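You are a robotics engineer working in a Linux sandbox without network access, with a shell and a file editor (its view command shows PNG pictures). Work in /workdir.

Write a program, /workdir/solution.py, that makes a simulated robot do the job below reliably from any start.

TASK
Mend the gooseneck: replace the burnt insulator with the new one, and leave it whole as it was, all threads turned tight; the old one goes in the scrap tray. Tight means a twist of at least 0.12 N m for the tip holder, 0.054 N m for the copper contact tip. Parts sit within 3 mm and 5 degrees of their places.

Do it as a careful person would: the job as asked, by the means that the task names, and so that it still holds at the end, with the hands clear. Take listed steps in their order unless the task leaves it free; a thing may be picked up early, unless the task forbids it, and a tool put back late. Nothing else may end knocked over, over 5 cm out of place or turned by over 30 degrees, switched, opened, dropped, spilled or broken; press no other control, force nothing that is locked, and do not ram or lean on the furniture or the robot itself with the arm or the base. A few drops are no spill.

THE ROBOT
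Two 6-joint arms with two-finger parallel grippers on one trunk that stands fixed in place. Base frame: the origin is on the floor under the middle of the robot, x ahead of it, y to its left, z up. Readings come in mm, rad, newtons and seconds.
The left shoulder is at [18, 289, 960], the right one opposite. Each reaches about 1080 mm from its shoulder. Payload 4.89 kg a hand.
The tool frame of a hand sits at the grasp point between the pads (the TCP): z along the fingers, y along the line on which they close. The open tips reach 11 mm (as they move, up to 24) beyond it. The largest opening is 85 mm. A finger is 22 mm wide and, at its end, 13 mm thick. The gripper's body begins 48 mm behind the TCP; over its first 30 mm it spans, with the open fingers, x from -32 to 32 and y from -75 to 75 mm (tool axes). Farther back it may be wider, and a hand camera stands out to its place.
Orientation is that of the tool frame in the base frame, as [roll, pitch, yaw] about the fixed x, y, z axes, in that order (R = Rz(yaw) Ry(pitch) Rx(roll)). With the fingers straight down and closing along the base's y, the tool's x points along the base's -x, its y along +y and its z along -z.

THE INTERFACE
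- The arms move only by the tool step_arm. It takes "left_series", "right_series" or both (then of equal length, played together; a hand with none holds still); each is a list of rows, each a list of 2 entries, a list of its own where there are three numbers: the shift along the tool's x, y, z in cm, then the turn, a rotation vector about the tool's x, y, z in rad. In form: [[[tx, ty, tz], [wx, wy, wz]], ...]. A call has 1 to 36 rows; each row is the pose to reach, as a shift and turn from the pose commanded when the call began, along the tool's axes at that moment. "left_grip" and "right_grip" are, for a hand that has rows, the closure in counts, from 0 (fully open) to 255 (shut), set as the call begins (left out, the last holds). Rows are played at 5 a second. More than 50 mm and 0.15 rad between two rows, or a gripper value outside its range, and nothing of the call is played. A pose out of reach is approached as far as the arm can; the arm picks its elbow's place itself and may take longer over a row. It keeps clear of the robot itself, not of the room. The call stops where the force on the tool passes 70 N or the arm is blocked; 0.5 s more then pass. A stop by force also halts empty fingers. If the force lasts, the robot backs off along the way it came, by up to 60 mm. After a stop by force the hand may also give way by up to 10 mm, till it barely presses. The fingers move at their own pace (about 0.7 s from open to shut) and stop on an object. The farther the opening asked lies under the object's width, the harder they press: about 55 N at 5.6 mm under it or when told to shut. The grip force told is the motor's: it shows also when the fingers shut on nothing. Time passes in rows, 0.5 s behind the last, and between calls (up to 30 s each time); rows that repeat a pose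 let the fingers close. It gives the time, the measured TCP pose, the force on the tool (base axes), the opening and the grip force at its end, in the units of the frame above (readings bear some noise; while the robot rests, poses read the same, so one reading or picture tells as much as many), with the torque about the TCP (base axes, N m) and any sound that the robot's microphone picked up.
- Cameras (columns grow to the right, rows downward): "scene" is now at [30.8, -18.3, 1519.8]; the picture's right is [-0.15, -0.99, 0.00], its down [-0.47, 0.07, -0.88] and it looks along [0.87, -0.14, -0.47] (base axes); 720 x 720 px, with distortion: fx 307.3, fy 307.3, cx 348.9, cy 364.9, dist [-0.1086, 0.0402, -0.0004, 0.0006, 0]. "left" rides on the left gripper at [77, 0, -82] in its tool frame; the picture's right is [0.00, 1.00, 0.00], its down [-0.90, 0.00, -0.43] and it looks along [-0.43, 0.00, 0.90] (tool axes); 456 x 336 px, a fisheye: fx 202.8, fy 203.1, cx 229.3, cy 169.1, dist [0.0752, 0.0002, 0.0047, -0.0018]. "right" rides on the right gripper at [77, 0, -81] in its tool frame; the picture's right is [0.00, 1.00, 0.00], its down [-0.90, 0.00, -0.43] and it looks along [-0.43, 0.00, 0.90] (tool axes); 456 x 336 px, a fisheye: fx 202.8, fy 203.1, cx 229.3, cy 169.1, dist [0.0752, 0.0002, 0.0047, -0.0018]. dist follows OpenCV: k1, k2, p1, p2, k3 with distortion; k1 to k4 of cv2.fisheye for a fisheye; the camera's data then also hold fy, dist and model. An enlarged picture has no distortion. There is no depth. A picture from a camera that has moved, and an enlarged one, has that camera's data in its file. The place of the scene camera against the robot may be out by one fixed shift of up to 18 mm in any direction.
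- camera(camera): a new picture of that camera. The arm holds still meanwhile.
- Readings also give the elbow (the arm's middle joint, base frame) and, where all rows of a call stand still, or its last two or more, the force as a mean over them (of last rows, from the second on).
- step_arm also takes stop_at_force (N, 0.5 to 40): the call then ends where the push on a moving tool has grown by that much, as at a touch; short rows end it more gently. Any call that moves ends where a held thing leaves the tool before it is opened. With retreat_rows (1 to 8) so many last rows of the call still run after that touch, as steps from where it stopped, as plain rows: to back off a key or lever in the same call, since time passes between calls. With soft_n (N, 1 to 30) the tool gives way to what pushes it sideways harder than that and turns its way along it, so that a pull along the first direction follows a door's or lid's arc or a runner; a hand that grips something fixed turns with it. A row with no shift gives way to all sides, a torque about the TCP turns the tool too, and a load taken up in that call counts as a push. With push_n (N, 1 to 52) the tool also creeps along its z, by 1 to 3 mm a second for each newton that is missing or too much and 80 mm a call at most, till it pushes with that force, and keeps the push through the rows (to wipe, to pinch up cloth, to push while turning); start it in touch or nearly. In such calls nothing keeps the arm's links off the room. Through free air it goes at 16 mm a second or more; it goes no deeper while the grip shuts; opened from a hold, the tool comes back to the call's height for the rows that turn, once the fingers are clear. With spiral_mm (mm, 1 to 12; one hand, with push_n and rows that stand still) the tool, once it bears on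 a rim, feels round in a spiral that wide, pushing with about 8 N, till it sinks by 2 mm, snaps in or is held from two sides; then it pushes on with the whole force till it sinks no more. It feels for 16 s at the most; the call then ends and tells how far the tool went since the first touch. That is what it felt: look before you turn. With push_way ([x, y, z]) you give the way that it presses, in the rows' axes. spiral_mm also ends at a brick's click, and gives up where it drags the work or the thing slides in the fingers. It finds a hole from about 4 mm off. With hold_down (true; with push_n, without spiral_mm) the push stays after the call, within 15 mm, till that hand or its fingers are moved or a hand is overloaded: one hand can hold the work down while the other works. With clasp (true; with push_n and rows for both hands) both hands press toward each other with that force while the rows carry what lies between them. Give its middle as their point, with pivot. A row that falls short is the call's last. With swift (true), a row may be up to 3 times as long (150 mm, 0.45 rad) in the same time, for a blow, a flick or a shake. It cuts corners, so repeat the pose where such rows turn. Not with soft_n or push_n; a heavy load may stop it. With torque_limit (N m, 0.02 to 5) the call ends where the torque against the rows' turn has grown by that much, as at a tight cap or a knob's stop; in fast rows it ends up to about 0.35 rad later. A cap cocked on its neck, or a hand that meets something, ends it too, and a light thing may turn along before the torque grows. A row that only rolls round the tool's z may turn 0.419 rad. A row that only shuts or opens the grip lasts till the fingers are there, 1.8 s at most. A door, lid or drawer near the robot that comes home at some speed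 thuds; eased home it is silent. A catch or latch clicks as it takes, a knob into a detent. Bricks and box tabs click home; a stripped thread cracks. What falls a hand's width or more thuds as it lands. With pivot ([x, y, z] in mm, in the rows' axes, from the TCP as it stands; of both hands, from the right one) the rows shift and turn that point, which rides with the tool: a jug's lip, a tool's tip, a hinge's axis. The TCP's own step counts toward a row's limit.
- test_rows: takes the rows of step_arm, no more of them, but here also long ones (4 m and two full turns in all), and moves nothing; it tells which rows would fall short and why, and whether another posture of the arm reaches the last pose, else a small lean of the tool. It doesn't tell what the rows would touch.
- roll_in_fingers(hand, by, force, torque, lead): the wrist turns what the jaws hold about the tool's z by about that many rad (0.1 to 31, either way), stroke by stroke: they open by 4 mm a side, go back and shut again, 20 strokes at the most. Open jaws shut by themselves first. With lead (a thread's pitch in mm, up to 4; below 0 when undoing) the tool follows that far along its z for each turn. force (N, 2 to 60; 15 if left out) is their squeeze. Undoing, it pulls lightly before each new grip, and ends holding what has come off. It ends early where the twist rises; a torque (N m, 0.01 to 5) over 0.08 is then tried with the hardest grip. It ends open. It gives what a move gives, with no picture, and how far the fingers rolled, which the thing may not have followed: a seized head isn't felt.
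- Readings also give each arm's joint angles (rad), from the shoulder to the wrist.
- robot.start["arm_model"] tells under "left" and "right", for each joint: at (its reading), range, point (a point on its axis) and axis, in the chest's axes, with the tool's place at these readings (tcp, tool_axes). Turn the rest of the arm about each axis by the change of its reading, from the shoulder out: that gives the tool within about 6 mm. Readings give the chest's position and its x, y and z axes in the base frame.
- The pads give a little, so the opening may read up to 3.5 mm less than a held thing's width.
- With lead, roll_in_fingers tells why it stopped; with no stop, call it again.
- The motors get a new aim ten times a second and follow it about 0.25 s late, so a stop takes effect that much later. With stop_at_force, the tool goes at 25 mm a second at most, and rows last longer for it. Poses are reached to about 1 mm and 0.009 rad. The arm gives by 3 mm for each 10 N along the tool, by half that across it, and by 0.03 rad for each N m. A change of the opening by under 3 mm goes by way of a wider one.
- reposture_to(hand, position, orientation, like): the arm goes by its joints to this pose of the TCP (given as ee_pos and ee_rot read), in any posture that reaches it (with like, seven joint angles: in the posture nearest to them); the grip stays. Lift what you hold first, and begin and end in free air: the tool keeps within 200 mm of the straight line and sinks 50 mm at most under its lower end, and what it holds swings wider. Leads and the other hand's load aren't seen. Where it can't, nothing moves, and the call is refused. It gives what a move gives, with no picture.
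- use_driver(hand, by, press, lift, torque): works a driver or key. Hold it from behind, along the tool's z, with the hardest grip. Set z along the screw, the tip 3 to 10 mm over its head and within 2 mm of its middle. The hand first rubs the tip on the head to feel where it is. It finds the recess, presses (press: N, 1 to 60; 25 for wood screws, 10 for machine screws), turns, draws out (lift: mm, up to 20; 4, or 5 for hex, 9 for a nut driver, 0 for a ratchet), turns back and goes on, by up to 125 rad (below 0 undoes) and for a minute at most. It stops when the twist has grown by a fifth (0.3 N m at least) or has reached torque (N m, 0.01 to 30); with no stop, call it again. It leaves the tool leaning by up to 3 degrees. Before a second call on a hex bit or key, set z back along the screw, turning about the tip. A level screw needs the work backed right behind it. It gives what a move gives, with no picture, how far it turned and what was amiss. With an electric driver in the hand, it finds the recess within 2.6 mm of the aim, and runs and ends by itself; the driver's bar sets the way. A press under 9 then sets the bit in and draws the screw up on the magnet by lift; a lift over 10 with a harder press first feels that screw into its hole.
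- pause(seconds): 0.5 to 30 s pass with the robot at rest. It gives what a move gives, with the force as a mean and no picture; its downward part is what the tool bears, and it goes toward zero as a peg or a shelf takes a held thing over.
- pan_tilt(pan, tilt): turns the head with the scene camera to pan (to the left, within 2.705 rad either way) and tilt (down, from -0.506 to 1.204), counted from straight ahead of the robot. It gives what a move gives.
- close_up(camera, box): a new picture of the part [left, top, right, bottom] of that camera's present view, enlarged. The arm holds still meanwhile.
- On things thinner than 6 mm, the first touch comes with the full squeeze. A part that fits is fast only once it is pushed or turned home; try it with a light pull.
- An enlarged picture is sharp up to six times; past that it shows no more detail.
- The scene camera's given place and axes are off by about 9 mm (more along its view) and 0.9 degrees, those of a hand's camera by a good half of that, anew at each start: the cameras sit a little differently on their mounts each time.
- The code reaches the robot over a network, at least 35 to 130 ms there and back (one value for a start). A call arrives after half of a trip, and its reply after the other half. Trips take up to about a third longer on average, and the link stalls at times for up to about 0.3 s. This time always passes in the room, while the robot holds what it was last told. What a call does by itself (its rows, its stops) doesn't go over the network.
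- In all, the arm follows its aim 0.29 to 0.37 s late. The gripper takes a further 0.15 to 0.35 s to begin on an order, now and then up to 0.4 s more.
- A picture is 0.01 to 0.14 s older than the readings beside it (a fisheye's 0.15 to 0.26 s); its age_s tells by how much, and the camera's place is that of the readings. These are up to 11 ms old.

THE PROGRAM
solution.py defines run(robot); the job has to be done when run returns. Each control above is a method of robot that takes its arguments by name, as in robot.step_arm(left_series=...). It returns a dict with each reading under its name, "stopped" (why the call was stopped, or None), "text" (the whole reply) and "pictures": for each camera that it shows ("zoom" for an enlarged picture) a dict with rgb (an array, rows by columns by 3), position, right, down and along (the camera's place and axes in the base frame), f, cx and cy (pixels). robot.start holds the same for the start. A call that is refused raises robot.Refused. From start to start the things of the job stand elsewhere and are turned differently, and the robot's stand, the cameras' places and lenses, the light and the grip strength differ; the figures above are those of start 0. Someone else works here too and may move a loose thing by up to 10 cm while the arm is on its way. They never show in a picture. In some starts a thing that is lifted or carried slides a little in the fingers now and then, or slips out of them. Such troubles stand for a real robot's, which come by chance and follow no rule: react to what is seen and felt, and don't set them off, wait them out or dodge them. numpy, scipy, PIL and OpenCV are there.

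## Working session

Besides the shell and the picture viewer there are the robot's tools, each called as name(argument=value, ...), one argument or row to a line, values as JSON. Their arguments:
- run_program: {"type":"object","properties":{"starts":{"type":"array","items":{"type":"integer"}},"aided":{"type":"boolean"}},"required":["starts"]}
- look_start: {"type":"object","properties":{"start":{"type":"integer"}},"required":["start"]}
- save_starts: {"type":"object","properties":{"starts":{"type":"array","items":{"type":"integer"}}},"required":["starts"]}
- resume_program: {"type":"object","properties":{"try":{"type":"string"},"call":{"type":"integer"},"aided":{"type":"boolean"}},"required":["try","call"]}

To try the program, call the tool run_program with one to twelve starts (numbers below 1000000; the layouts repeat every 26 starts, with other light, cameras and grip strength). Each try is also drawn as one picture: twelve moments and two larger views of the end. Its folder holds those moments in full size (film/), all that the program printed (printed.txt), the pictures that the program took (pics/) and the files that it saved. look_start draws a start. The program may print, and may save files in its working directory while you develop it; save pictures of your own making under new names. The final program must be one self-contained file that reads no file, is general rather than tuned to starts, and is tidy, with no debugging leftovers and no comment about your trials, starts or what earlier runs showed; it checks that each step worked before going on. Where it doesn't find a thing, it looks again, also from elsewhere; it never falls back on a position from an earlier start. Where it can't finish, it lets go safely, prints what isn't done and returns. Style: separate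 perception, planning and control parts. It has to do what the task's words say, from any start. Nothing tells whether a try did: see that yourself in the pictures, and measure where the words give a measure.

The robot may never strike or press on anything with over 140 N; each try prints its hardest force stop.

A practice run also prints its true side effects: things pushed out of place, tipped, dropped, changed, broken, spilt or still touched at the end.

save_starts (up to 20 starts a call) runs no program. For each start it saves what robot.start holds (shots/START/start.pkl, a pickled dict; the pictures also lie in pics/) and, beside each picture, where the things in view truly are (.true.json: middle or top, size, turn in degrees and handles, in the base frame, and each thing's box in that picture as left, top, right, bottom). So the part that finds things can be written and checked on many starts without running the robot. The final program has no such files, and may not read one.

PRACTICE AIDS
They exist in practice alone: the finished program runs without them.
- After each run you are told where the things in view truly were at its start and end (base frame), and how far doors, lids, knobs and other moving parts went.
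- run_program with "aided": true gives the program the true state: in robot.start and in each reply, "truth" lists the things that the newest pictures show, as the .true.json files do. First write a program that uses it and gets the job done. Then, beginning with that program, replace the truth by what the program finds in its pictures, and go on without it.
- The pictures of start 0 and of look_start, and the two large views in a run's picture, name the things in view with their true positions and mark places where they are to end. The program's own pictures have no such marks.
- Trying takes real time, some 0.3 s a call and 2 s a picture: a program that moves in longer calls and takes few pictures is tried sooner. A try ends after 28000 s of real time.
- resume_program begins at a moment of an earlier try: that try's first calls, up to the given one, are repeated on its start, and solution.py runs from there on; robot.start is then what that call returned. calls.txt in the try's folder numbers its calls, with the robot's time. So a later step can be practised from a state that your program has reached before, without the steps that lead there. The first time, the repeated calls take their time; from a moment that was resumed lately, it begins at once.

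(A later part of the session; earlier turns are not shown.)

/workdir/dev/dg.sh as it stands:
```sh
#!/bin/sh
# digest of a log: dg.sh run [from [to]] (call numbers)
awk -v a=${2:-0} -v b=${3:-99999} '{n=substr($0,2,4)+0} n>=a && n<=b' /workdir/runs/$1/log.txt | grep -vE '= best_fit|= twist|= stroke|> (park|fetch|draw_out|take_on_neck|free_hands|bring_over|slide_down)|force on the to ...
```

```bash
cd /workdir/dev; W=230 ./dg.sh 032_start405 700 880; grep -n 'nozzle' ../runs/032_start405/log.txt | head -14 | cut -c1-220
```

```text
[ 720 1293.0] = tighten -> True open=12.5 
[ 724 1297.7] = see_on_neck contact tip -> True (P(790.0,-89.9,920.8 y-1.67 t0) 0.732) err=[ 0.1 0.1 -0.9] true=[790.0, -90.0, 940.0] tilt=0 
[ 724 1297.7] > fit gas nozzle
[ 724 1297.7] > pick_up right gas nozzle
[ 730 1309.0] = see right gas nozzle 10 -> P(931.2,65.0,739.7 y-1.43 t0) fit=0.73 err=[ 0.1 0.3 -0.3] true=[931.0, 65.0, 784.0] tilt=0 
[ 734 1315.8] stop: (right hand): the arm was blocked (forearm on something outside); the commanded pose is now the measured one at [925.9, 64.1, 812.9] F [-0.1, 0.7, 0.3]
[ 734 1315.8] TROUBLE (right hand): the arm was blocked (forearm on something outside); the commanded pose is now the measured one | descend S(924.4,60.3,801.2 y0.64 l0.35) S(925.9,64.1,812.9 y0.64 l0.38) open 45.2 0.1 F [-0.1, 0.
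[ 736 1319.4] > search gas nozzle
[ 740 1323.9] best_fit 1 22 (P(931.2,65.7,739.6 y0.00 t0) 0.731) err=[ 0.2 0.7 -0.4] true=[931.0, 65.0, 784.0] tilt=0
[ 747 1341.6] best_fit 2 10 (P(931.4,65.8,739.0 y0.00 t0) 0.77) err=[ 0.4 0.8 -1. ] true=[931.0, 65.0, 784.0] tilt=0
[ 747 1341.6] = weakest_side Turned P(931.4,65.8,739.0 y0.00 t0) -> 0.651 
[ 747 1341.6] = weakest_side Turned P(931.4,65.8,739.0 y0.00 t0) -> 0.599 
[ 747 1341.6] = _confirm right gas nozzle [931.2 65.7 783.6] -> True cpu27
[ 747 1341.6] = search P(931.4,65.8,739.0 y0.00 t0) err=[ 0.4 0.8 -1. ] true=[931.0, 65.0, 784.0] tilt=0 cpu36
[ 747 1341.6] > fit gas nozzle
[ 747 1341.6] > pick_up right gas nozzle
[ 755 1385.6] = see right gas nozzle 10 -> P(931.4,65.4,739.1 y0.00 t0) fit=0.65 err=[ 0.4 0.4 -0.9] true=[931.0, 65.0, 784.0] tilt=0 
[ 759 1393.6] stop: (right hand): the arm was blocked (forearm on something outside); the commanded pose is now the measured one at [924.0, 71.0, 819.1] F [-0.1, -0.1, 0.2]
[ 759 1393.6] TROUBLE (right hand): the arm was blocked (forearm on something outside); the commanded pose is now the measured one | descend S(924.7,60.5,800.6 y-2.51 l-0.35) S(924.0,71.0,819.1 y-2.51 l-0.37) open 45.1 0.1 F [-0.1
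[ 761 1397.3] > search gas nozzle
[ 768 1410.6] best_fit 1 23 (P(931.2,65.5,739.6 y0.00 t0) 0.738) err=[ 0.2 0.5 -0.4] true=[931.0, 65.0, 784.0] tilt=0
[ 775 1426.0] best_fit 2 10 (P(931.4,65.3,739.3 y0.00 t0) 0.763) err=[ 0.4 0.3 -0.7] true=[931.0, 65.0, 784.0] tilt=0
[ 775 1426.0] = weakest_side Turned P(931.4,65.3,739.3 y0.00 t0) -> 0.644 
[ 775 1426.0] = weakest_side Turned P(931.4,65.3,739.3 y0.00 t0) -> 0.586 
[ 775 1426.0] = _confirm right gas nozzle [931.2 65.5 783.6] -> True cpu23
[ 775 1426.0] = search P(931.4,65.3,739.3 y0.00 t0) err=[ 0.4 0.3 -0.7] true=[931.0, 65.0, 784.0] tilt=0 cpu31
[ 775 1426.0] > fit gas nozzle
[ 777 1456.5] > pick_up left gas nozzle
[ 781 1463.9] = see left gas nozzle 10 -> P(932.2,64.7,739.3 y0.00 t0) fit=0.84 err=[ 1.2 -0.3 -0.7] true=[931.0, 65.0, 784.0] tilt=0 
[ 789 1473.5] = see left gas nozzle 4 -> P(932.6,64.5,739.4 y0.00 t0) fit=0.76 err=[ 1.6 -0.5 -0.6] true=[931.0, 65.0, 784.0] tilt=0 
[ 792 1477.1] = take_hold L(gas nozzle P(13.3,0.0,60.6 y2.88 t160) ) open=26.3 gf=44.3 at P(924.6,66.6,800.5 y2.90 t160) 
[ 795 1480.8] = check_hold L(gas nozzle P(13.3,0.0,60.6 y2.88 t160) ) open=26.3 err=[ 1.3 -0.7 -1.1] true=[931.0, 65.0, 852.0] tilt=0 
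[ 795 1480.8] > set_down left [726.1 162.1 739.6] -0.18
[ 796 1485.2] stop: (left hand): the held thing left the tool; the commanded pose is now the measured one at [721.3, 161.9, 846.5] F [0.2, -0.1, -0.8]
[ 796 1485.2] TROUBLE it slipped out of the fingers | move S(717.9,163.6,846.1 y-0.18 l0.35) 20 S(459.8,-420.2,1170.1 y0.00 l0.00) open 60.4 0.0 F [0.4, 0.9, 0.0]
[ 799 1490.5] > search gas nozzle
[ 803 1495.0] best_fit 1 12 (P(789.0,127.5,739.6 y0.00 t0) 0.883) err=[ 1. 0.5 -0.4] true=[788.0, 127.0, 784.0] tilt=0
[ 810 1511.9] best_fit 2 7 (P(788.9,127.4,740.3 y0.00 t0) 0.882) err=[0.9 0.4 0.3] true=[788.0, 127.0, 784.0] tilt=0
[ 810 1511.9] = weakest_side Turned P(788.9,127.4,740.3 y0.00 t0) -> 0.86 
[ 810 1511.9] = weakest_side Turned P(788.9,127.4,740.3 y0.00 t0) -> 0.831 
[ 810 1511.9] = _confirm left gas nozzle [789. 127.5 783.6] -> True cpu27
[ 810 1511.9] = search P(788.9,127.4,740.3 y0.00 t0) err=[0.9 0.4 0.3] true=[788.0, 127.0, 784.0] tilt=0 cpu35
[ 810 1511.9] > fit gas nozzle
[ 811 1543.7] > pick_up right gas nozzle
[ 815 1551.4] = see right gas nozzle 10 -> P(787.8,126.9,740.3 y0.00 t0) fit=0.81 err=[-0.2 -0.1 0.3] true=[788.0, 127.0, 784.0] tilt=0 
[ 821 1559.3] = see right gas nozzle 4 -> P(787.9,126.9,740.1 y0.00 t0) fit=0.67 err=[-0.1 -0.1 0.1] true=[788.0, 127.0, 784.0] tilt=0 
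[ 822 1561.1] = take_hold L(gas nozzle P(13.3,0.0,60.6 y-2.62 t160) ) open=27.0 gf=43.8 at P(780.2,122.6,801.4 y-2.65 t160) 
[ 825 1564.8] = check_hold L(gas nozzle P(13.3,0.0,60.6 y-2.62 t160) ) open=27.0 err=[-0.4 0.1 -0.2] true=[787.0, 127.0, 852.0] tilt=0 
[ 826 1566.7] INJECT drop gas nozzle P(-6.1,192.4,95.1 y-0.03 t0)
[ 827 1569.8] SOUND heard: thud
[ 827 1569.8] TROUBLE it slipped out of the fingers | move S(757.0,-37.0,1043.1 y0.26 l0.35) 20 S(757.0,-37.0,1043.1 y0.26 l0.35) open 30.4 0.1 F [-0.3, 0.0, -0.3]
[ 830 1574.8] > search gas nozzle
[ 840 1603.2] = see_on_neck gas nozzle -> False (P(790.3,-89.0,870.9 y-1.61 t5) 0.133) cpu28
[ 844 1622.5] best_fit 1 0 (None 0.) 
[ 847 1631.6] best_fit 1 0 (None 0.) 
[ 850 1640.9] best_fit 1 2 (P(806.1,-71.9,835.6 y-3.14 t180) 0.567) err=[ 23.1 -161.9 7.6] true=[783.0, 90.0, 784.0] tilt=0
[ 861 1667.1] best_fit 2 0 (None 0.) 
[ 861 1667.1] = _confirm right gas nozzle [806.1 -71.9 791.6] -> False cpu23
[ 867 1696.6] best_fit 1 8 (P(782.8,90.5,739.6 y0.00 t0) 0.764) err=[-0.2 0.5 -0.4] true=[783.0, 90.0, 784.0] tilt=0
[ 874 1714.3] best_fit 2 6 (P(783.5,90.3,738.9 y0.00 t0) 0.848) err=[ 0.5 0.3 -1.1] true=[783.0, 90.0, 784.0] tilt=0
[ 874 1714.3] = weakest_side Turned P(783.5,90.3,738.9 y0.00 t0) -> 0.838 
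[ 874 1714.3] = weakest_side Turned P(783.5,90.3,738.9 y0.00 t0) -> 0.77 
[ 874 1714.3] = _confirm right gas nozzle [782.8 90.5 783.6] -> True cpu21
[ 874 1714.3] = search P(783.5,90.3,738.9 y0.00 t0) err=[ 0.5 0.3 -1.1] true=[783.0, 90.0, 784.0] tilt=0 cpu100
[ 874 1714.3] > fit gas nozzle
[ 874 1714.3] > pick_up right gas nozzle
[ 878 1741.0] = see right gas nozzle 10 -> P(784.1,90.6,739.0 y0.00 t0) fit=0.76 err=[ 1.1 0.6 -1. ] true=[783.0, 90.0, 784.0] tilt=0 
19:[  71  142.7] > strip gas nozzle
20:[  71  142.7]  > take_on_neck gas nozzle
21:[  77  164.5]   = take_hold L(gas nozzle P(13.3,-0.0,60.6 y-1.33 t160) sq=True) -> None open=26.3 gf=43.6 at P(782.0,-92.4,933.1 y-2.89 t160) 
24:[  80  170.2]   = check_hold  -> None L(gas nozzle P(13.3,-0.0,60.6 y-1.33 t160) sq=True) open=26.3 err=[-0.   0.1 -0.7] true=[790.0, -90.0, 1012.0] tilt=0 age=0 
27:[  84  178.6]    = check_hold  -> None L(gas nozzle P(13.3,-0.0,60.6 y-1.33 t160) sq=True) open=26.3 err=[-0.4  0.  -1. ] true=[728.0, 162.0, 829.0] tilt=0 age=0 
30:[  91  188.9]    = see right gas nozzle 6 -> P(727.8,162.8,739.7 y-1.25 t0) fit=0.72 err=[ 0.6  0.8 -0.3] true=[727.0, 162.0, 784.0] tilt=0 age=0 
156:[ 327  614.4]   > move_aside gas nozzle
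157:[ 327  614.4]    > pick_up right gas nozzle
158:[ 333  626.2]     = see right gas nozzle 10 -> P(728.1,162.6,739.8 y-1.23 t0) fit=0.71 err=[ 0.8  0.6 -0.2] true=[727.0, 162.0, 784.0] tilt=0 age=0 
159:[ 337  632.3]     = see right gas nozzle 4 -> P(727.1,162.2,739.7 y-1.21 t0) fit=0.62 err=[-0.1  0.3 -0.3] true=[727.0, 162.0, 784.0] tilt=0 age=0 
160:[ 339  634.9]     = take_hold L(gas nozzle P(13.1,-0.1,60.7 y-1.36 t160) sq=True) -> None open=26.2 gf=43.9 at P(720.0,157.7,800.8 y-2.58 t160) 
161:[ 342  638.6]     = check_hold  -> None L(gas nozzle P(13.1,-0.1,60.7 y-1.36 t160) sq=True) open=26.2 err=[-0.6 -0.3 -1.1] true=[728.0, 162.0, 851.0] tilt=0 age=0 
164:[ 345  645.8]      = check_hold  -> None L(gas nozzle P(13.1,-0.1,60.7 y-1.36 t160) sq=True) open=26.2 err=[-0.2 -0.5 -0.3] true=[930.0, 66.0, 828.0] tilt=0 age=0 
167:[ 352  656.9]      = see right gas nozzle 6 -> P(931.2,65.1,739.7 y-1.41 t0) fit=0.74 err=[ 0.1  0.4 -0.3] true=[931.0, 65.0, 784.0] tilt=0 age=0 
```

```bash
cd /workdir/dev; ls; wc -l src/*; cat mk.sh; cat wrap.py
```

```text
a1.py
a2.py
a3.py
a4.py
a5.py
b1.py
b2.py
b3.py
b4.py
b5.py
b6.py
b7.py
b8.py
b9.py
c1.py
c2.py
c3.py
c4.py
c5.py
core.py
cov.py
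data.py
dg.sh
e1.py
e2.py
e3.py
e4.py
e5.py
e6.py
e7.py
ed.py
final_023.py
final_027.py
final_030.py
g1.py
hard0.pkl
hard1.pkl
lib.py
maps.pkl
mk.sh
mont.py
mounts.pkl
necks.pkl
park.py
paths.py
rooms.py
rows.pkl
rp.py
sm.py
src
src_017
src_021
src_030
t1.py
t10.py
t11.py
t12.pkl
t12.py
t13.py
t14.py
t2.py
t3.py
t4.py
t5.py
t6.py
t7.py
t8.py
t9.py
u1.py
u2.py
u3.py
u4.py
u5.py
u6.py
v1.py
wrap.py
x1.py
x2.py
x3.py
xlib.py
  262 src/1_geometry.py
  104 src/2_things.py
  426 src/3_perception.py
  450 src/4_planning.py
  362 src/5_control.py
  344 src/6_job.py
 1948 total
#!/bin/sh
cd /workdir/dev
if [ "$1" = final ]; then cat src/*.py > /workdir/solution.py; else cat src/*.py wrap.py > /workdir/solution.py; fi
python -c "
import os; os.chdir('/tmp'); exec(compile(open('/workdir/solution.py').read(),'solution.py','exec'))" && python -m pyflakes /workdir/solution.py 2>/dev/null | head


# ---------------- DEV WRAPPER ----------------
import json as _json, time as _time, traceback as _tb, pickle as _pk, functools as _ft
np.set_printoptions(precision=1, suppress=True, linewidth=200)
_F = open('log.txt', 'w'); _S = dict(t=0.0, n=0, truth={}, pics=[], job=None, depth=0)
_KEY = {'nozzle': NOZZLE, 'copper': TIP, 'diffuser': DIFFUSER, 'holder': HOLDER, 'sleeve': SLEEVE, 'green': SEAL, 'burnt': BURNT, 'new': NEW}
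def _log(*a): print(f"[{_S['n']:4d} {_S['t']:6.1f}]" + ' ' * _S['depth'], *a, file=_F, flush=True)
def _fmt(x):
    if isinstance(x, Stance): return f"S({x.position[0]:.1f},{x.position[1]:.1f},{x.position[2]:.1f} y{x.yaw:.2f} l{x.lean:.2f})"
    if isinstance(x, Pose): return f"P({x.origin[0]:.1f},{x.origin[1]:.1f},{x.origin[2]:.1f} y{x.yaw:.2f} t{math.degrees(math.acos(np.clip(x.axis[2],-1,1))):.0f})"
    if isinstance(x, Part): return x.name
    if isinstance(x, Arm): return x.side
    if isinstance(x, Load): return f"L({x.part.name} {_fmt(x.hold)} sq={x.square})"
    if isinstance(x, Grasp): return f"G({_fmt(x.stance)} op{x.opening:.0f} {_fmt(x.load)})"
    if isinstance(x, (float, np.floating)): return f"{x:.3f}".rstrip('0')
    if isinstance(x, (tuple, list)): return '(' + ' '.join(_fmt(v) for v in x[:8]) + ')'
    if isinstance(x, np.ndarray): return str(x) if x.size < 7 else f'arr{x.shape}'
    if isinstance(x, (bool, np.bool_, int, str, type(None))): return str(x)
    return type(x).__name__
def _true(part):
    key = [k for k, v in _KEY.items() if v is part][0]
    for name, t in _S['truth'].items():
        if key in name: return t
def _cmp(part, pose):
    t = _true(part)
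    if not t or pose is None: return ''
    return f"err={pose.to_world(part.shape.middle) - t['centre']} true={t['centre']} tilt={t['tilt']} age={_S['t'] - t['t']:.0f}"
def _state():
    job = _S['job']; room = job.room; pl = lambda p: p and (p.origin, p.axes)
    return dict(neck=pl(room.neck), leaflet=pl(room.leaflet), block=pl(room.fixtures.get(BLOCK)), tray=pl(room.fixtures.get(TRAY)),
                places={p.name: pl(q) for p, q in room.places.items()},
                arms={a.side: dict(aim=(a.aim.position, a.aim.yaw, a.aim.lean), error=a.eye.error.copy(), load=a.load and (a.load.part.name, pl(a.load.hold), a.load.square)) for a in (job.right, job.left)})
_call0 = Link.call
def _call(self, name, **kw):
    _S['n'] += 1
    r = _call0(self, name, **kw); _S['t'] = self.readings['t']
    for t in r.get('truth') or []: _S['truth'][t['name']] = dict(t, t=_S['t'])
    for l in r['text'].split('\n'):
        if l.startswith('heard'): _log('SOUND', l)
    if r.get('stopped'):
        side = 'left' if 'left_series' in kw else 'right'
        _log('stop:', r['stopped'][:150], 'at', r.get(side + '_ee_pos'), 'F', r.get(side + '_force'))
    if name in ('camera', 'close_up'):
        s = kw['camera']; g = self.readings
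        _S['pics'].append(dict(n=_S['n'], tag=_S.get('tag', ''), side=s, t=_S['t'], p=g[s + '_ee_pos'], rot=g[s + '_ee_rot'], opening=g[s + '_opening'], truth=r.get('truth'), state=_state()))
    return r
Link.call = _call
def _watch(cls, name, before=True, after=None, result=True):
    f = getattr(cls, name) if cls else globals()[name]
    @_ft.wraps(f)
    def g(*a, **k):
        args = ' '.join(_fmt(v) for v in (a[1:] if cls else a)); old = _S.get('tag', '')
        if before: _log(f'> {name} {args}'); _S['depth'] += 1
        _S['tag'] = f'{name} {args}'; t0 = _time.process_time()
        try: r = f(*a, **k)
        except Trouble as e:
            if not getattr(e, 'seen', 0):
                e.seen = 1; arm = _S['job'].right; _log('TROUBLE', e, '|', name, args, _fmt(arm.aim), 'open', arm.opening, arm.read('gripper_force'), 'F', arm.read('force'))
            raise
        finally:
            _S['tag'] = old
            if before: _S['depth'] -= 1
        dt = _time.process_time() - t0
        extra = after(*a, r) if after else ''
        if extra is not None and (after or result and not before): _log(f'= {name}', '' if before else args, '->', _fmt(r), extra, f'cpu{dt:.0f}' if dt > 3 else '')
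        return r
    if cls: setattr(cls, name, g)
    else: globals()[name] = g
for _n in 'strip fit scrap move_aside free_hands fetch pick_up park set_down bring_over unscrew screw_home take_on_neck stand_in_block draw_out withdraw'.split(): _watch(Job, _n)
_watch(Job, 'slide_down', True, lambda j, arm, h, d, r: f'over={arm.carried.origin[2] - h + d:.1f} xy={arm.carried.origin[:2] - j.room.neck.origin[:2]}')
_watch(Job, 'snap_home', True, lambda j, p, r: f'foot={_fmt(j.right.carried.shifted(-j.room.neck.origin))} F={j.right.read("force")}')
_watch(Job, 'tighten', True, lambda j, p, r: f'open={j.right.opening}')
_watch(Job, 'stroke', False, lambda j, *a: f'{_fmt(j.right.aim)} open={j.right.opening} F={j.right.read("force")}')
_watch(Scout, 'survey', True, lambda s, r: f'{_fmt(s.room.neck)} leaflet {_fmt(s.room.leaflet)} {[_fmt(p) for p in s.room.fixtures.values()]}')
_watch(Scout, '_calibrate', False, lambda s, *a: f'{_fmt(s.room.neck)} {_cmp(NOZZLE, s.room.seat(NOZZLE))} eye={a[0][0].eye.error * (1, 1, 1, 1e3, 1e3, 1e3)} fit={agreement(a[0], WHOLE_NECK, s.room.neck)[0]:.2f}')
_watch(Scout, '_feel_bench_height', False, lambda s, a, r: _fmt(s.room.neck))
_watch(Scout, 'find_fixture', False)
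_watch(Scout, 'see', False, lambda s, arm, p, d, r: f"fit={_S['fit']:.2f} " + _cmp(p, r))
_watch(Scout, 'see_on_neck', False, lambda s, p, *a: f"{_fmt(_S['axis'])} " + _cmp(p, s.room.places.get(p)))
_watch(Scout, 'search', True, lambda s, p, r: _fmt(s.room.places[p]) + ' ' + _cmp(p, s.room.places[p]))
_watch(Scout, '_confirm', False); _watch(View, 'weakest_side', False)
_watch(Arm, 'check_hold', False, lambda a, r: f"{_fmt(a.load)} open={a.opening} " + _cmp(a.load.part, a.carried))
_watch(Arm, 'take_hold', False, lambda a, l, r: f"open={a.opening} gf={a.read('gripper_force')} at {_fmt(a.tool)}")
_watch(Arm, 'twist', False); _watch(Arm, 'comes_free', False); _watch(Arm, 'touch_down', False, lambda a, s, *r: f'dz={a.tool.origin[2] - s.position[2]:.1f}')
_watch(Arm, 'travel', False, lambda *a: None); _watch(Arm, 'descend', False, lambda *a: None); _watch(Arm, 'move', False, lambda *a: None)
_watch(Planner, 'route', False, lambda *a: '' if _VERBOSE else None); _watch(Planner, 'grasp', False, lambda *a: '' if _VERBOSE else None)
_watch(None, 'find_near', False, lambda *a: _S.update(fit=a[-1][1])); _watch(None, 'find_on_axis', False, lambda *a: _S.update(axis=a[-1]))
_watch(None, 'best_fit', False, lambda v, p, g, r: _log('  best_fit', len(v), len(g), _fmt(r), _cmp(p, r[0]))); _watch(None, 'find_neck', False)
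_VERBOSE = False; _DROPS = 1 / 650
_move0 = Arm.move
def _move(self, goal, pace=40.0, **o):
    if self.load and pace == 20 and self.aim.gap(goal)[0] > 30 and _S['rng'].random() < _DROPS * self.aim.gap(goal)[0] and _S['drops'] < 7:
        _S['drops'] += 1; part = self.load.part; share = _S['rng'].random() * 0.9
        _move0(self, self.aim.toward(goal, share), pace); _log('INJECT drop', part.name, _fmt(self.carried.shifted(-_S['job'].room.neck.origin))); o[self.side + '_grip'] = int((85 - part.width - 3.5) * 3)
    return _move0(self, goal, pace, **o)
Arm.move = _move
def run(robot):
    job = _S['job'] = Job(robot); _S['rng'] = np.random.default_rng(int(robot.start['pictures']['scene']['rgb'].sum())); _S['drops'] = 0
    try: job.run()
    except Exception:
        _log(_tb.format_exc()); print(_tb.format_exc()[-900:])
    finally:
        _log('END'); _pk.dump(_S['pics'], open('pics.pkl', 'wb'))
```

```bash
cd /workdir/dev; cat src/1_geometry* src/2_things*
```

```text
"""Replace the burnt insulator on the gooseneck of a welding torch.

The neck is stripped part by part onto the bench, built up again round the new
insulator, and the burnt one is put into the scrap tray.  Everything is located
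with the hand cameras, by laying the outlines of known shapes on picture edges.

Units: mm, rad, N, N m.  Sections: geometry, the things of the job, perception,
planning, control, the job.
"""
import heapq
import itertools
import math
from dataclasses import dataclass, replace
from functools import cache, cached_property

import cv2
import numpy as np
from scipy.optimize import least_squares
from scipy.spatial import KDTree
from scipy.spatial.transform import Rotation


class Trouble(Exception):
    """A step did not work; it may be tried again after a new look."""


class Lost(Exception):
    """Something that the job needs cannot be found anywhere."""


# ----------------------------------------------------------------------------
# Geometry
# ----------------------------------------------------------------------------

UP = np.array([0.0, 0.0, 1.0])


def turn(vector):
    """The matrix of a rotation vector."""
    return cv2.Rodrigues(np.asarray(vector, float))[0]


def unit(vectors):
    return vectors / (np.linalg.norm(vectors, axis=-1, keepdims=True) + 1e-12)


def wrapped(angle):
    return (angle + math.pi) % math.tau - math.pi


def apart(first, second):
    """Level distance between points."""
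    return np.linalg.norm((np.asarray(first) - second)[..., :2], axis=-1)


def span(half, step):
    count = int(half / step)
    return np.arange(-count, count + 1) * step


def lattice(*axes):
    return np.stack(np.meshgrid(*axes, indexing="ij"), -1).reshape(-1, len(axes)).astype(float)


class Pose:
    """A frame: its origin, and its axes as the columns of a matrix."""

    def __init__(self, origin, axes=None):
        self.origin = np.array(origin, float)
        self.axes = np.eye(3) if axes is None else axes

    @classmethod
    def upright(cls, origin, yaw=0.0):
        return cls(origin, turn(UP * yaw))

    @property
    def axis(self):
        return self.axes[:, 2]

    @property
    def yaw(self):
        return math.atan2(self.axes[1, 0], self.axes[0, 0])

    def __matmul__(self, other):
        return Pose(self.to_world(other.origin), self.axes @ other.axes)

    def inverse(self):
        return Pose(-self.axes.T @ self.origin, self.axes.T)

    def to_world(self, points):
        return np.asarray(points, float) @ self.axes.T + self.origin

    def to_local(self, points):
        return (np.asarray(points, float) - self.origin) @ self.axes

    def shifted(self, shift):
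        return Pose(self.origin + shift, self.axes)

    def turned(self, vector, about):
        matrix = turn(vector)
        return Pose(about + matrix @ (self.origin - about), matrix @ self.axes)

    def spun(self, angle):
        return Pose(self.origin, self.axes @ turn(UP * angle))


@dataclass(frozen=True, eq=False)
class Stance:
    """A tool pose whose fingers close along a level line.

    With no lean they point down; a lean swings them towards the heading `yaw`,
    away from the camera.  The yaw is not wrapped, as it tells the wrist's roll.
    """

    position: np.ndarray
    yaw: float
    lean: float = 0.0

    @cached_property
    def pose(self):
        axes = turn(UP * self.yaw) @ turn((0, -self.lean, 0)) @ np.diag([-1.0, 1.0, -1.0])
        return Pose(self.position, axes)

    @classmethod
    def carrying(cls, local, point, yaw, lean):
        """The stance that brings a point of the tool frame to a point of the room."""
        return cls(point - cls(np.zeros(3), yaw, lean).pose.to_world(local), yaw, lean)

    def shifted(self, shift):
        return replace(self, position=self.position + shift)

    def no_lower_than(self, height):
        return self.shifted(UP * max(0.0, height - self.position[2]))

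    def toward(self, other, share):
        return Stance(self.position + share * (other.position - self.position),
                      self.yaw + share * (other.yaw - self.yaw),
                      self.lean + share * (other.lean - self.lean))

    def gap(self, other):
        """The distance and the angle to another stance."""
        return math.dist(other.position, self.position), math.hypot(other.yaw - self.yaw, other.lean - self.lean)

    def effort(self, other):
        """About how far the hand's outer parts move on the way to another stance."""
        distance, angle = self.gap(other)
        return distance + 100 * angle


def circle(radius, height, centre=(0, 0)):
    """Points and tangents of a level circle."""
    angle = np.linspace(0, math.tau, int(np.clip(math.tau * radius, 16, 64)), endpoint=False)
    cos, sin, zero = np.cos(angle), np.sin(angle), 0 * angle
    return np.c_[centre[0] + radius * cos, centre[1] + radius * sin, zero + height], np.c_[-sin, cos, zero]


def line(start, end, step=1.2):
    """Points and tangents of a straight edge."""
    start, way = np.array(start, float), np.subtract(end, start)
    share = np.linspace(0, 1, int(np.linalg.norm(way) / step) + 3)[1:-1, None]
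    return start + share * way, 0 * share + unit(way)


def joined(pieces):
    return tuple(np.concatenate(column) for column in zip(*pieces))


def filled_box(low, high, step):
    return lattice(*(np.linspace(a, b, math.ceil((b - a) / step) + 1) for a, b in zip(low, high)))


class Turned:
    """A turned solid standing on its foot at the origin.

    `profile` and `rims` are (height, radius) pairs; `hexagon` is the lower and
    upper height of a spanner section and its width across the flats.
    """

    def __init__(self, profile, rims, bore=0.0, hexagon=None):
        self.heights, self.radii = np.array(profile, float).T
        self.length, self.bore, self.hexagon = self.heights[-1], bore, hexagon
        self.middle = UP * self.length / 2
        self.radius = max(self.radii.max(), hexagon[2] / 2 if hexagon else 0)
        self.spins = np.arange(5) * math.pi / 15 if hexagon else [0.0]
        pieces = [circle(radius, height) for height, radius in rims]
        if hexagon:
            low, high, across = hexagon
            corners = [turn(UP * k * math.pi / 3) @ (across / math.sqrt(3), 0, 0) for k in range(7)]
            for a, b in zip(corners, corners[1:]):
                pieces += [line(a + z * UP, b + z * UP) for z in (low, high)]
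                pieces.append(line(a + low * UP, a + high * UP))
        self.rims = joined(pieces)
        levels = np.linspace(0, self.length, int(self.length / 7) + 2)
        hoops = [circle(np.interp(z, self.heights, self.radii), z)[0][::4] for z in levels]
        self.skin = np.concatenate([self.rims[0][::5], *hoops])

    def encloses(self, points, margin=0.3):
        x, y, z = np.moveaxis(points, -1, 0)
        radius = np.hypot(x, y)
        solid = (z > margin) & (z < self.length - margin) & (radius < np.interp(z, self.heights, self.radii) - margin)
        if self.hexagon:
            low, high, across = self.hexagon
            reach = np.maximum(abs(y), abs(y) / 2 + abs(x) * math.sqrt(0.75))
            solid |= (z > low + margin) & (z < high - margin) & (reach < across / 2 - margin)
        return solid & (radius > self.bore + margin)

    def edges(self, eye):
        """Points and tangents of the rims and flanks that show from `eye`."""
        pieces = [self.rims]
        aside, bearing = math.hypot(eye[0], eye[1]) + 1e-6, math.atan2(eye[1], eye[0])
        for z0, z1, r0, r1 in zip(self.heights, self.heights[1:], self.radii, self.radii[1:]):
            if z1 - z0 < 2 or self.hexagon and self.hexagon[:2] == (z0, z1):
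                continue
            cosine = (r0 + (r1 - r0) * (eye[2] - z0) / (z1 - z0)) / aside
            for side in (1, -1) if abs(cosine) < 1 else ():
                out = turn(UP * (bearing + side * math.acos(cosine)))[:, 0]
                pieces.append(line(r0 * out + z0 * UP, r1 * out + z1 * UP))
        points, tangents = joined(pieces)
        sight = points[:, None] + unit(eye - points)[:, None] * np.geomspace(0.8, 60, 18)[:, None]
        shown = ~self.encloses(sight).any(1)
        return points[shown], tangents[shown]


class Slab:
    """A rectangular thing on the bench, with further edges (`marks`) on it."""

    spins = [0.0]

    def __init__(self, length, width, height, centre=(0, 0), marks=(), hollow=False):
        self.half, self.height, self.marks = np.array([length, width]) / 2, height, list(marks)
        self.middle = np.array([*centre, height / 2])
        self.skin = filled_box((*(centre - self.half), height % 8), (*(centre + self.half), height), 8)
        if hollow:
            self.skin = self.skin[~self.covers(self.skin, -1)]

    def covers(self, points, margin=0.0):
        return (abs(points[..., :2] - self.middle[:2]) < self.half + margin).all(-1)

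    def edges(self, eye):
        corners = self.middle[:2] + self.half * [(1, 1), (-1, 1), (-1, -1), (1, -1)]
        pieces = list(self.marks)
        for a, b in zip(corners, np.roll(corners, -1, 0)):
            facing = (eye[:2] - a) @ ((a + b) / 2 - self.middle[:2]) > 0
            pieces += [line((*a, z), (*b, z), 2.5) for z in ((0, self.height) if facing else (self.height,))]
        return joined(pieces)


class Stack:
    """Shapes that stand at given heights over a common origin."""

    spins = [0.0]

    def __init__(self, *members):
        self.members = members
        self.skin = np.concatenate([shape.skin + height * UP for shape, height in members])
        self.middle = self.skin.mean(0)

    def edges(self, eye):
        pieces = [(shape.edges(eye - height * UP), height) for shape, height in self.members]
        return joined([(points + height * UP, tangents) for (points, tangents), height in pieces])


# ----------------------------------------------------------------------------
# The things of the job
# ----------------------------------------------------------------------------

@dataclass(frozen=True, eq=False)
class Part:
    """A part of the neck.  Its heights count from the bench, along the neck's axis."""

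    name: str
    shape: Turned
    seat: float             # height of its foot when it is in place
    mouth: float            # height that its foot has to clear to come off
    tint: tuple             # lowest and highest (brightness, red, blue), against the bench
    grip: float = 1.4       # how far above its foot the fingertips stay when it stands
    waist: float = 0.0      # how far from its foot the fingertips take it when it lies
    lean: float = 0.0       # best lean of the hand that holds it upright
    entry: float = 0.0      # how far above its seat its thread or its tight fit begins
    tight: float = 0.0      # least twist of its thread, if it has one
    flats: float = 0.0      # how its spanner flats are turned on the untouched neck
    two_way: bool = False   # whether it is the same either way up

    @property
    def width(self):
        return 2 * self.shape.radius


def ring(name, diameter, length, seat, mouth, tint):
    radius, bore, chamfer = diameter / 2, 7.0, 0.25
    rims = [(z, r) for z in (chamfer, length - chamfer) for r in (radius - chamfer, bore + chamfer / 2)]
    shape = Turned([(0, radius), (length, radius)], rims, bore)
    return Part(name, shape, seat, mouth, tint, waist=length / 2 - 2, two_way=True)


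STUD_TOP = 164.5
PITCH = 1.25        # of both threads
COPPER = ((-1.3, 0.1, -9), (9, 0.6, -0.05))

BURNT = ring("burnt insulator", 28, 14, 118, STUD_TOP, ((-9, 0.0, -0.3), (-0.2, 0.25, 0.03)))
NEW = ring("new insulator", 28, 14, 118, STUD_TOP, ((0.0, -0.3, 0.02), (9, 0.0, 0.35)))
SEAL = ring("green ring", 20, 8, 132, STUD_TOP, ((-9, -9, -9), (9, -0.4, -0.05)))
SLEEVE = ring("steel sleeve", 20, 16, 140, STUD_TOP, ((-9, -0.25, -0.12), (9, 0.09, 0.3)))
DIFFUSER = ring("gas diffuser", 20, 14, 166, 188, ((-0.5, 0.06, 0.0), (9, 0.45, 9)))
HOLDER = Part(
    "tip holder",
    Turned([(0, 6.4), (10, 6.4), (32, 6.4)], [(0, 4), (10, 6.4), (31.8, 6.3), (31.8, 4.5)], 4.3, (0, 10, 16.7)),
    seat=156, mouth=STUD_TOP, tint=((-9, -0.1, -9), (9, 0.35, -0.16)), waist=22.5, entry=5, tight=0.12,
    flats=math.pi / 6)
TIP = Part(
    "contact tip",
    Turned([(0, 3.8), (7, 3.8), (7, 5.5), (17, 5.5), (26, 5.5), (33, 4.2), (37, 2.8)],
           [(0, 3.5), (17, 5.5), (37, 2.6), (37, 0.65)], 0, (7, 17, 11.8)),
    seat=181, mouth=188, tint=COPPER, grip=8.8, waist=15, entry=5, tight=0.054)
NOZZLE = Part(
    "gas nozzle",
    Turned([(0, 13.5), (68, 13.5), (88, 10)], [(0, 13.4), (88, 10), (88, 7.2)], 7.2),
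    seat=132, mouth=218, tint=COPPER, grip=35, waist=38, lean=0.35, entry=11.5)

OVER_INSULATOR = (SEAL, SLEEVE, HOLDER, DIFFUSER, TIP, NOZZLE)

# The neck's frame lies on the bench under its upright end; x runs towards its clamp.
PLATE = Slab(149.6, 89.7, 6.2, (55, 0),
             [circle(5.7, 12.4, (55 + x, y)) for x in (-61.8, 61.8) for y in (-32.8, 32.8)])
PLATE_TOP = 8.0
WHOLE_NECK = Stack((PLATE, 0), (NOZZLE.shape, NOZZLE.seat))
BARE_NECK = np.concatenate([
    PLATE.skin,
    *(filled_box((50 + x, y - 5, 13), (60 + x, y + 5, 13), 5) for x in (-62, 62) for y in (-33, 33)),
    filled_box((44, -28, 10), (112, 22, 42), 9),
    filled_box((48, -28, 50), (96, 22, 76), 9),
    *(circle(16, 0)[0][::5] + point for point in line((60, 0, 46), (0, 0, 108), 6)[0]),
    *(circle(14, z)[0][::4] for z in (106, 112, 118)),
    *(circle(6, z)[0][::4] for z in np.linspace(124, STUD_TOP, 8))])

BLOCK_HOLES = ((22, 0), (-22, 0))
BLOCK = Slab(80, 36, 12, marks=[circle(4.7, 12, hole) for hole in BLOCK_HOLES])
TIP_SHANK = 7.0     # how deep the contact tip stands in a hole
TRAY = Slab(128, 98, 30, hollow=True)
TRAY_FLOOR = 4.0
BENCH_EDGE = Slab(0, 800, 0)
# The leaflet's frame lies in the middle of its lower edge; it leans back along x.
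LEAFLET = lattice(np.linspace(0, 1, 26), span(230, 11.5)) @ [(193, 0, 265), (0, 1, 0)] - (6, 0, 0)

FINGERTIP = 24.2    # how far the nearly shut fingers reach beyond the tool's origin
PAD = 11.0          # half the width of a finger
FINGERTIP_CORNERS = ((PAD, 0, FINGERTIP), (-PAD, 0, FINGERTIP))
WIDE_OPEN = 85.0
CAMERA = (77, 0, -82)


def finger_boxes(opening):
    """Corners of the boxes that hold the pads, links and palm on the +y side of the tool."""
    half = opening / 2
    return np.array([((-PAD, half, -14), (PAD, half + 13, FINGERTIP)),
                     ((-14, half, -30), (14, half + 24, -4)),
                     ((-20, min(half, 16), -48), (20, min(half + 45, 75), -26)),
                     ((-32, 0, -78), (16, 75, -48))])


BODY_BOXES = np.array([((-32, 0, -78), (32, 75, -48)),       # the knuckles
                       ((-42, 0, -105), (42, 46, -78)),      # the gripper's body
                       ((-55, 0, -200), (50, 50, -105)),     # the flange
                       ((32, 0, -115), (100, 22, -64))])     # the camera
```

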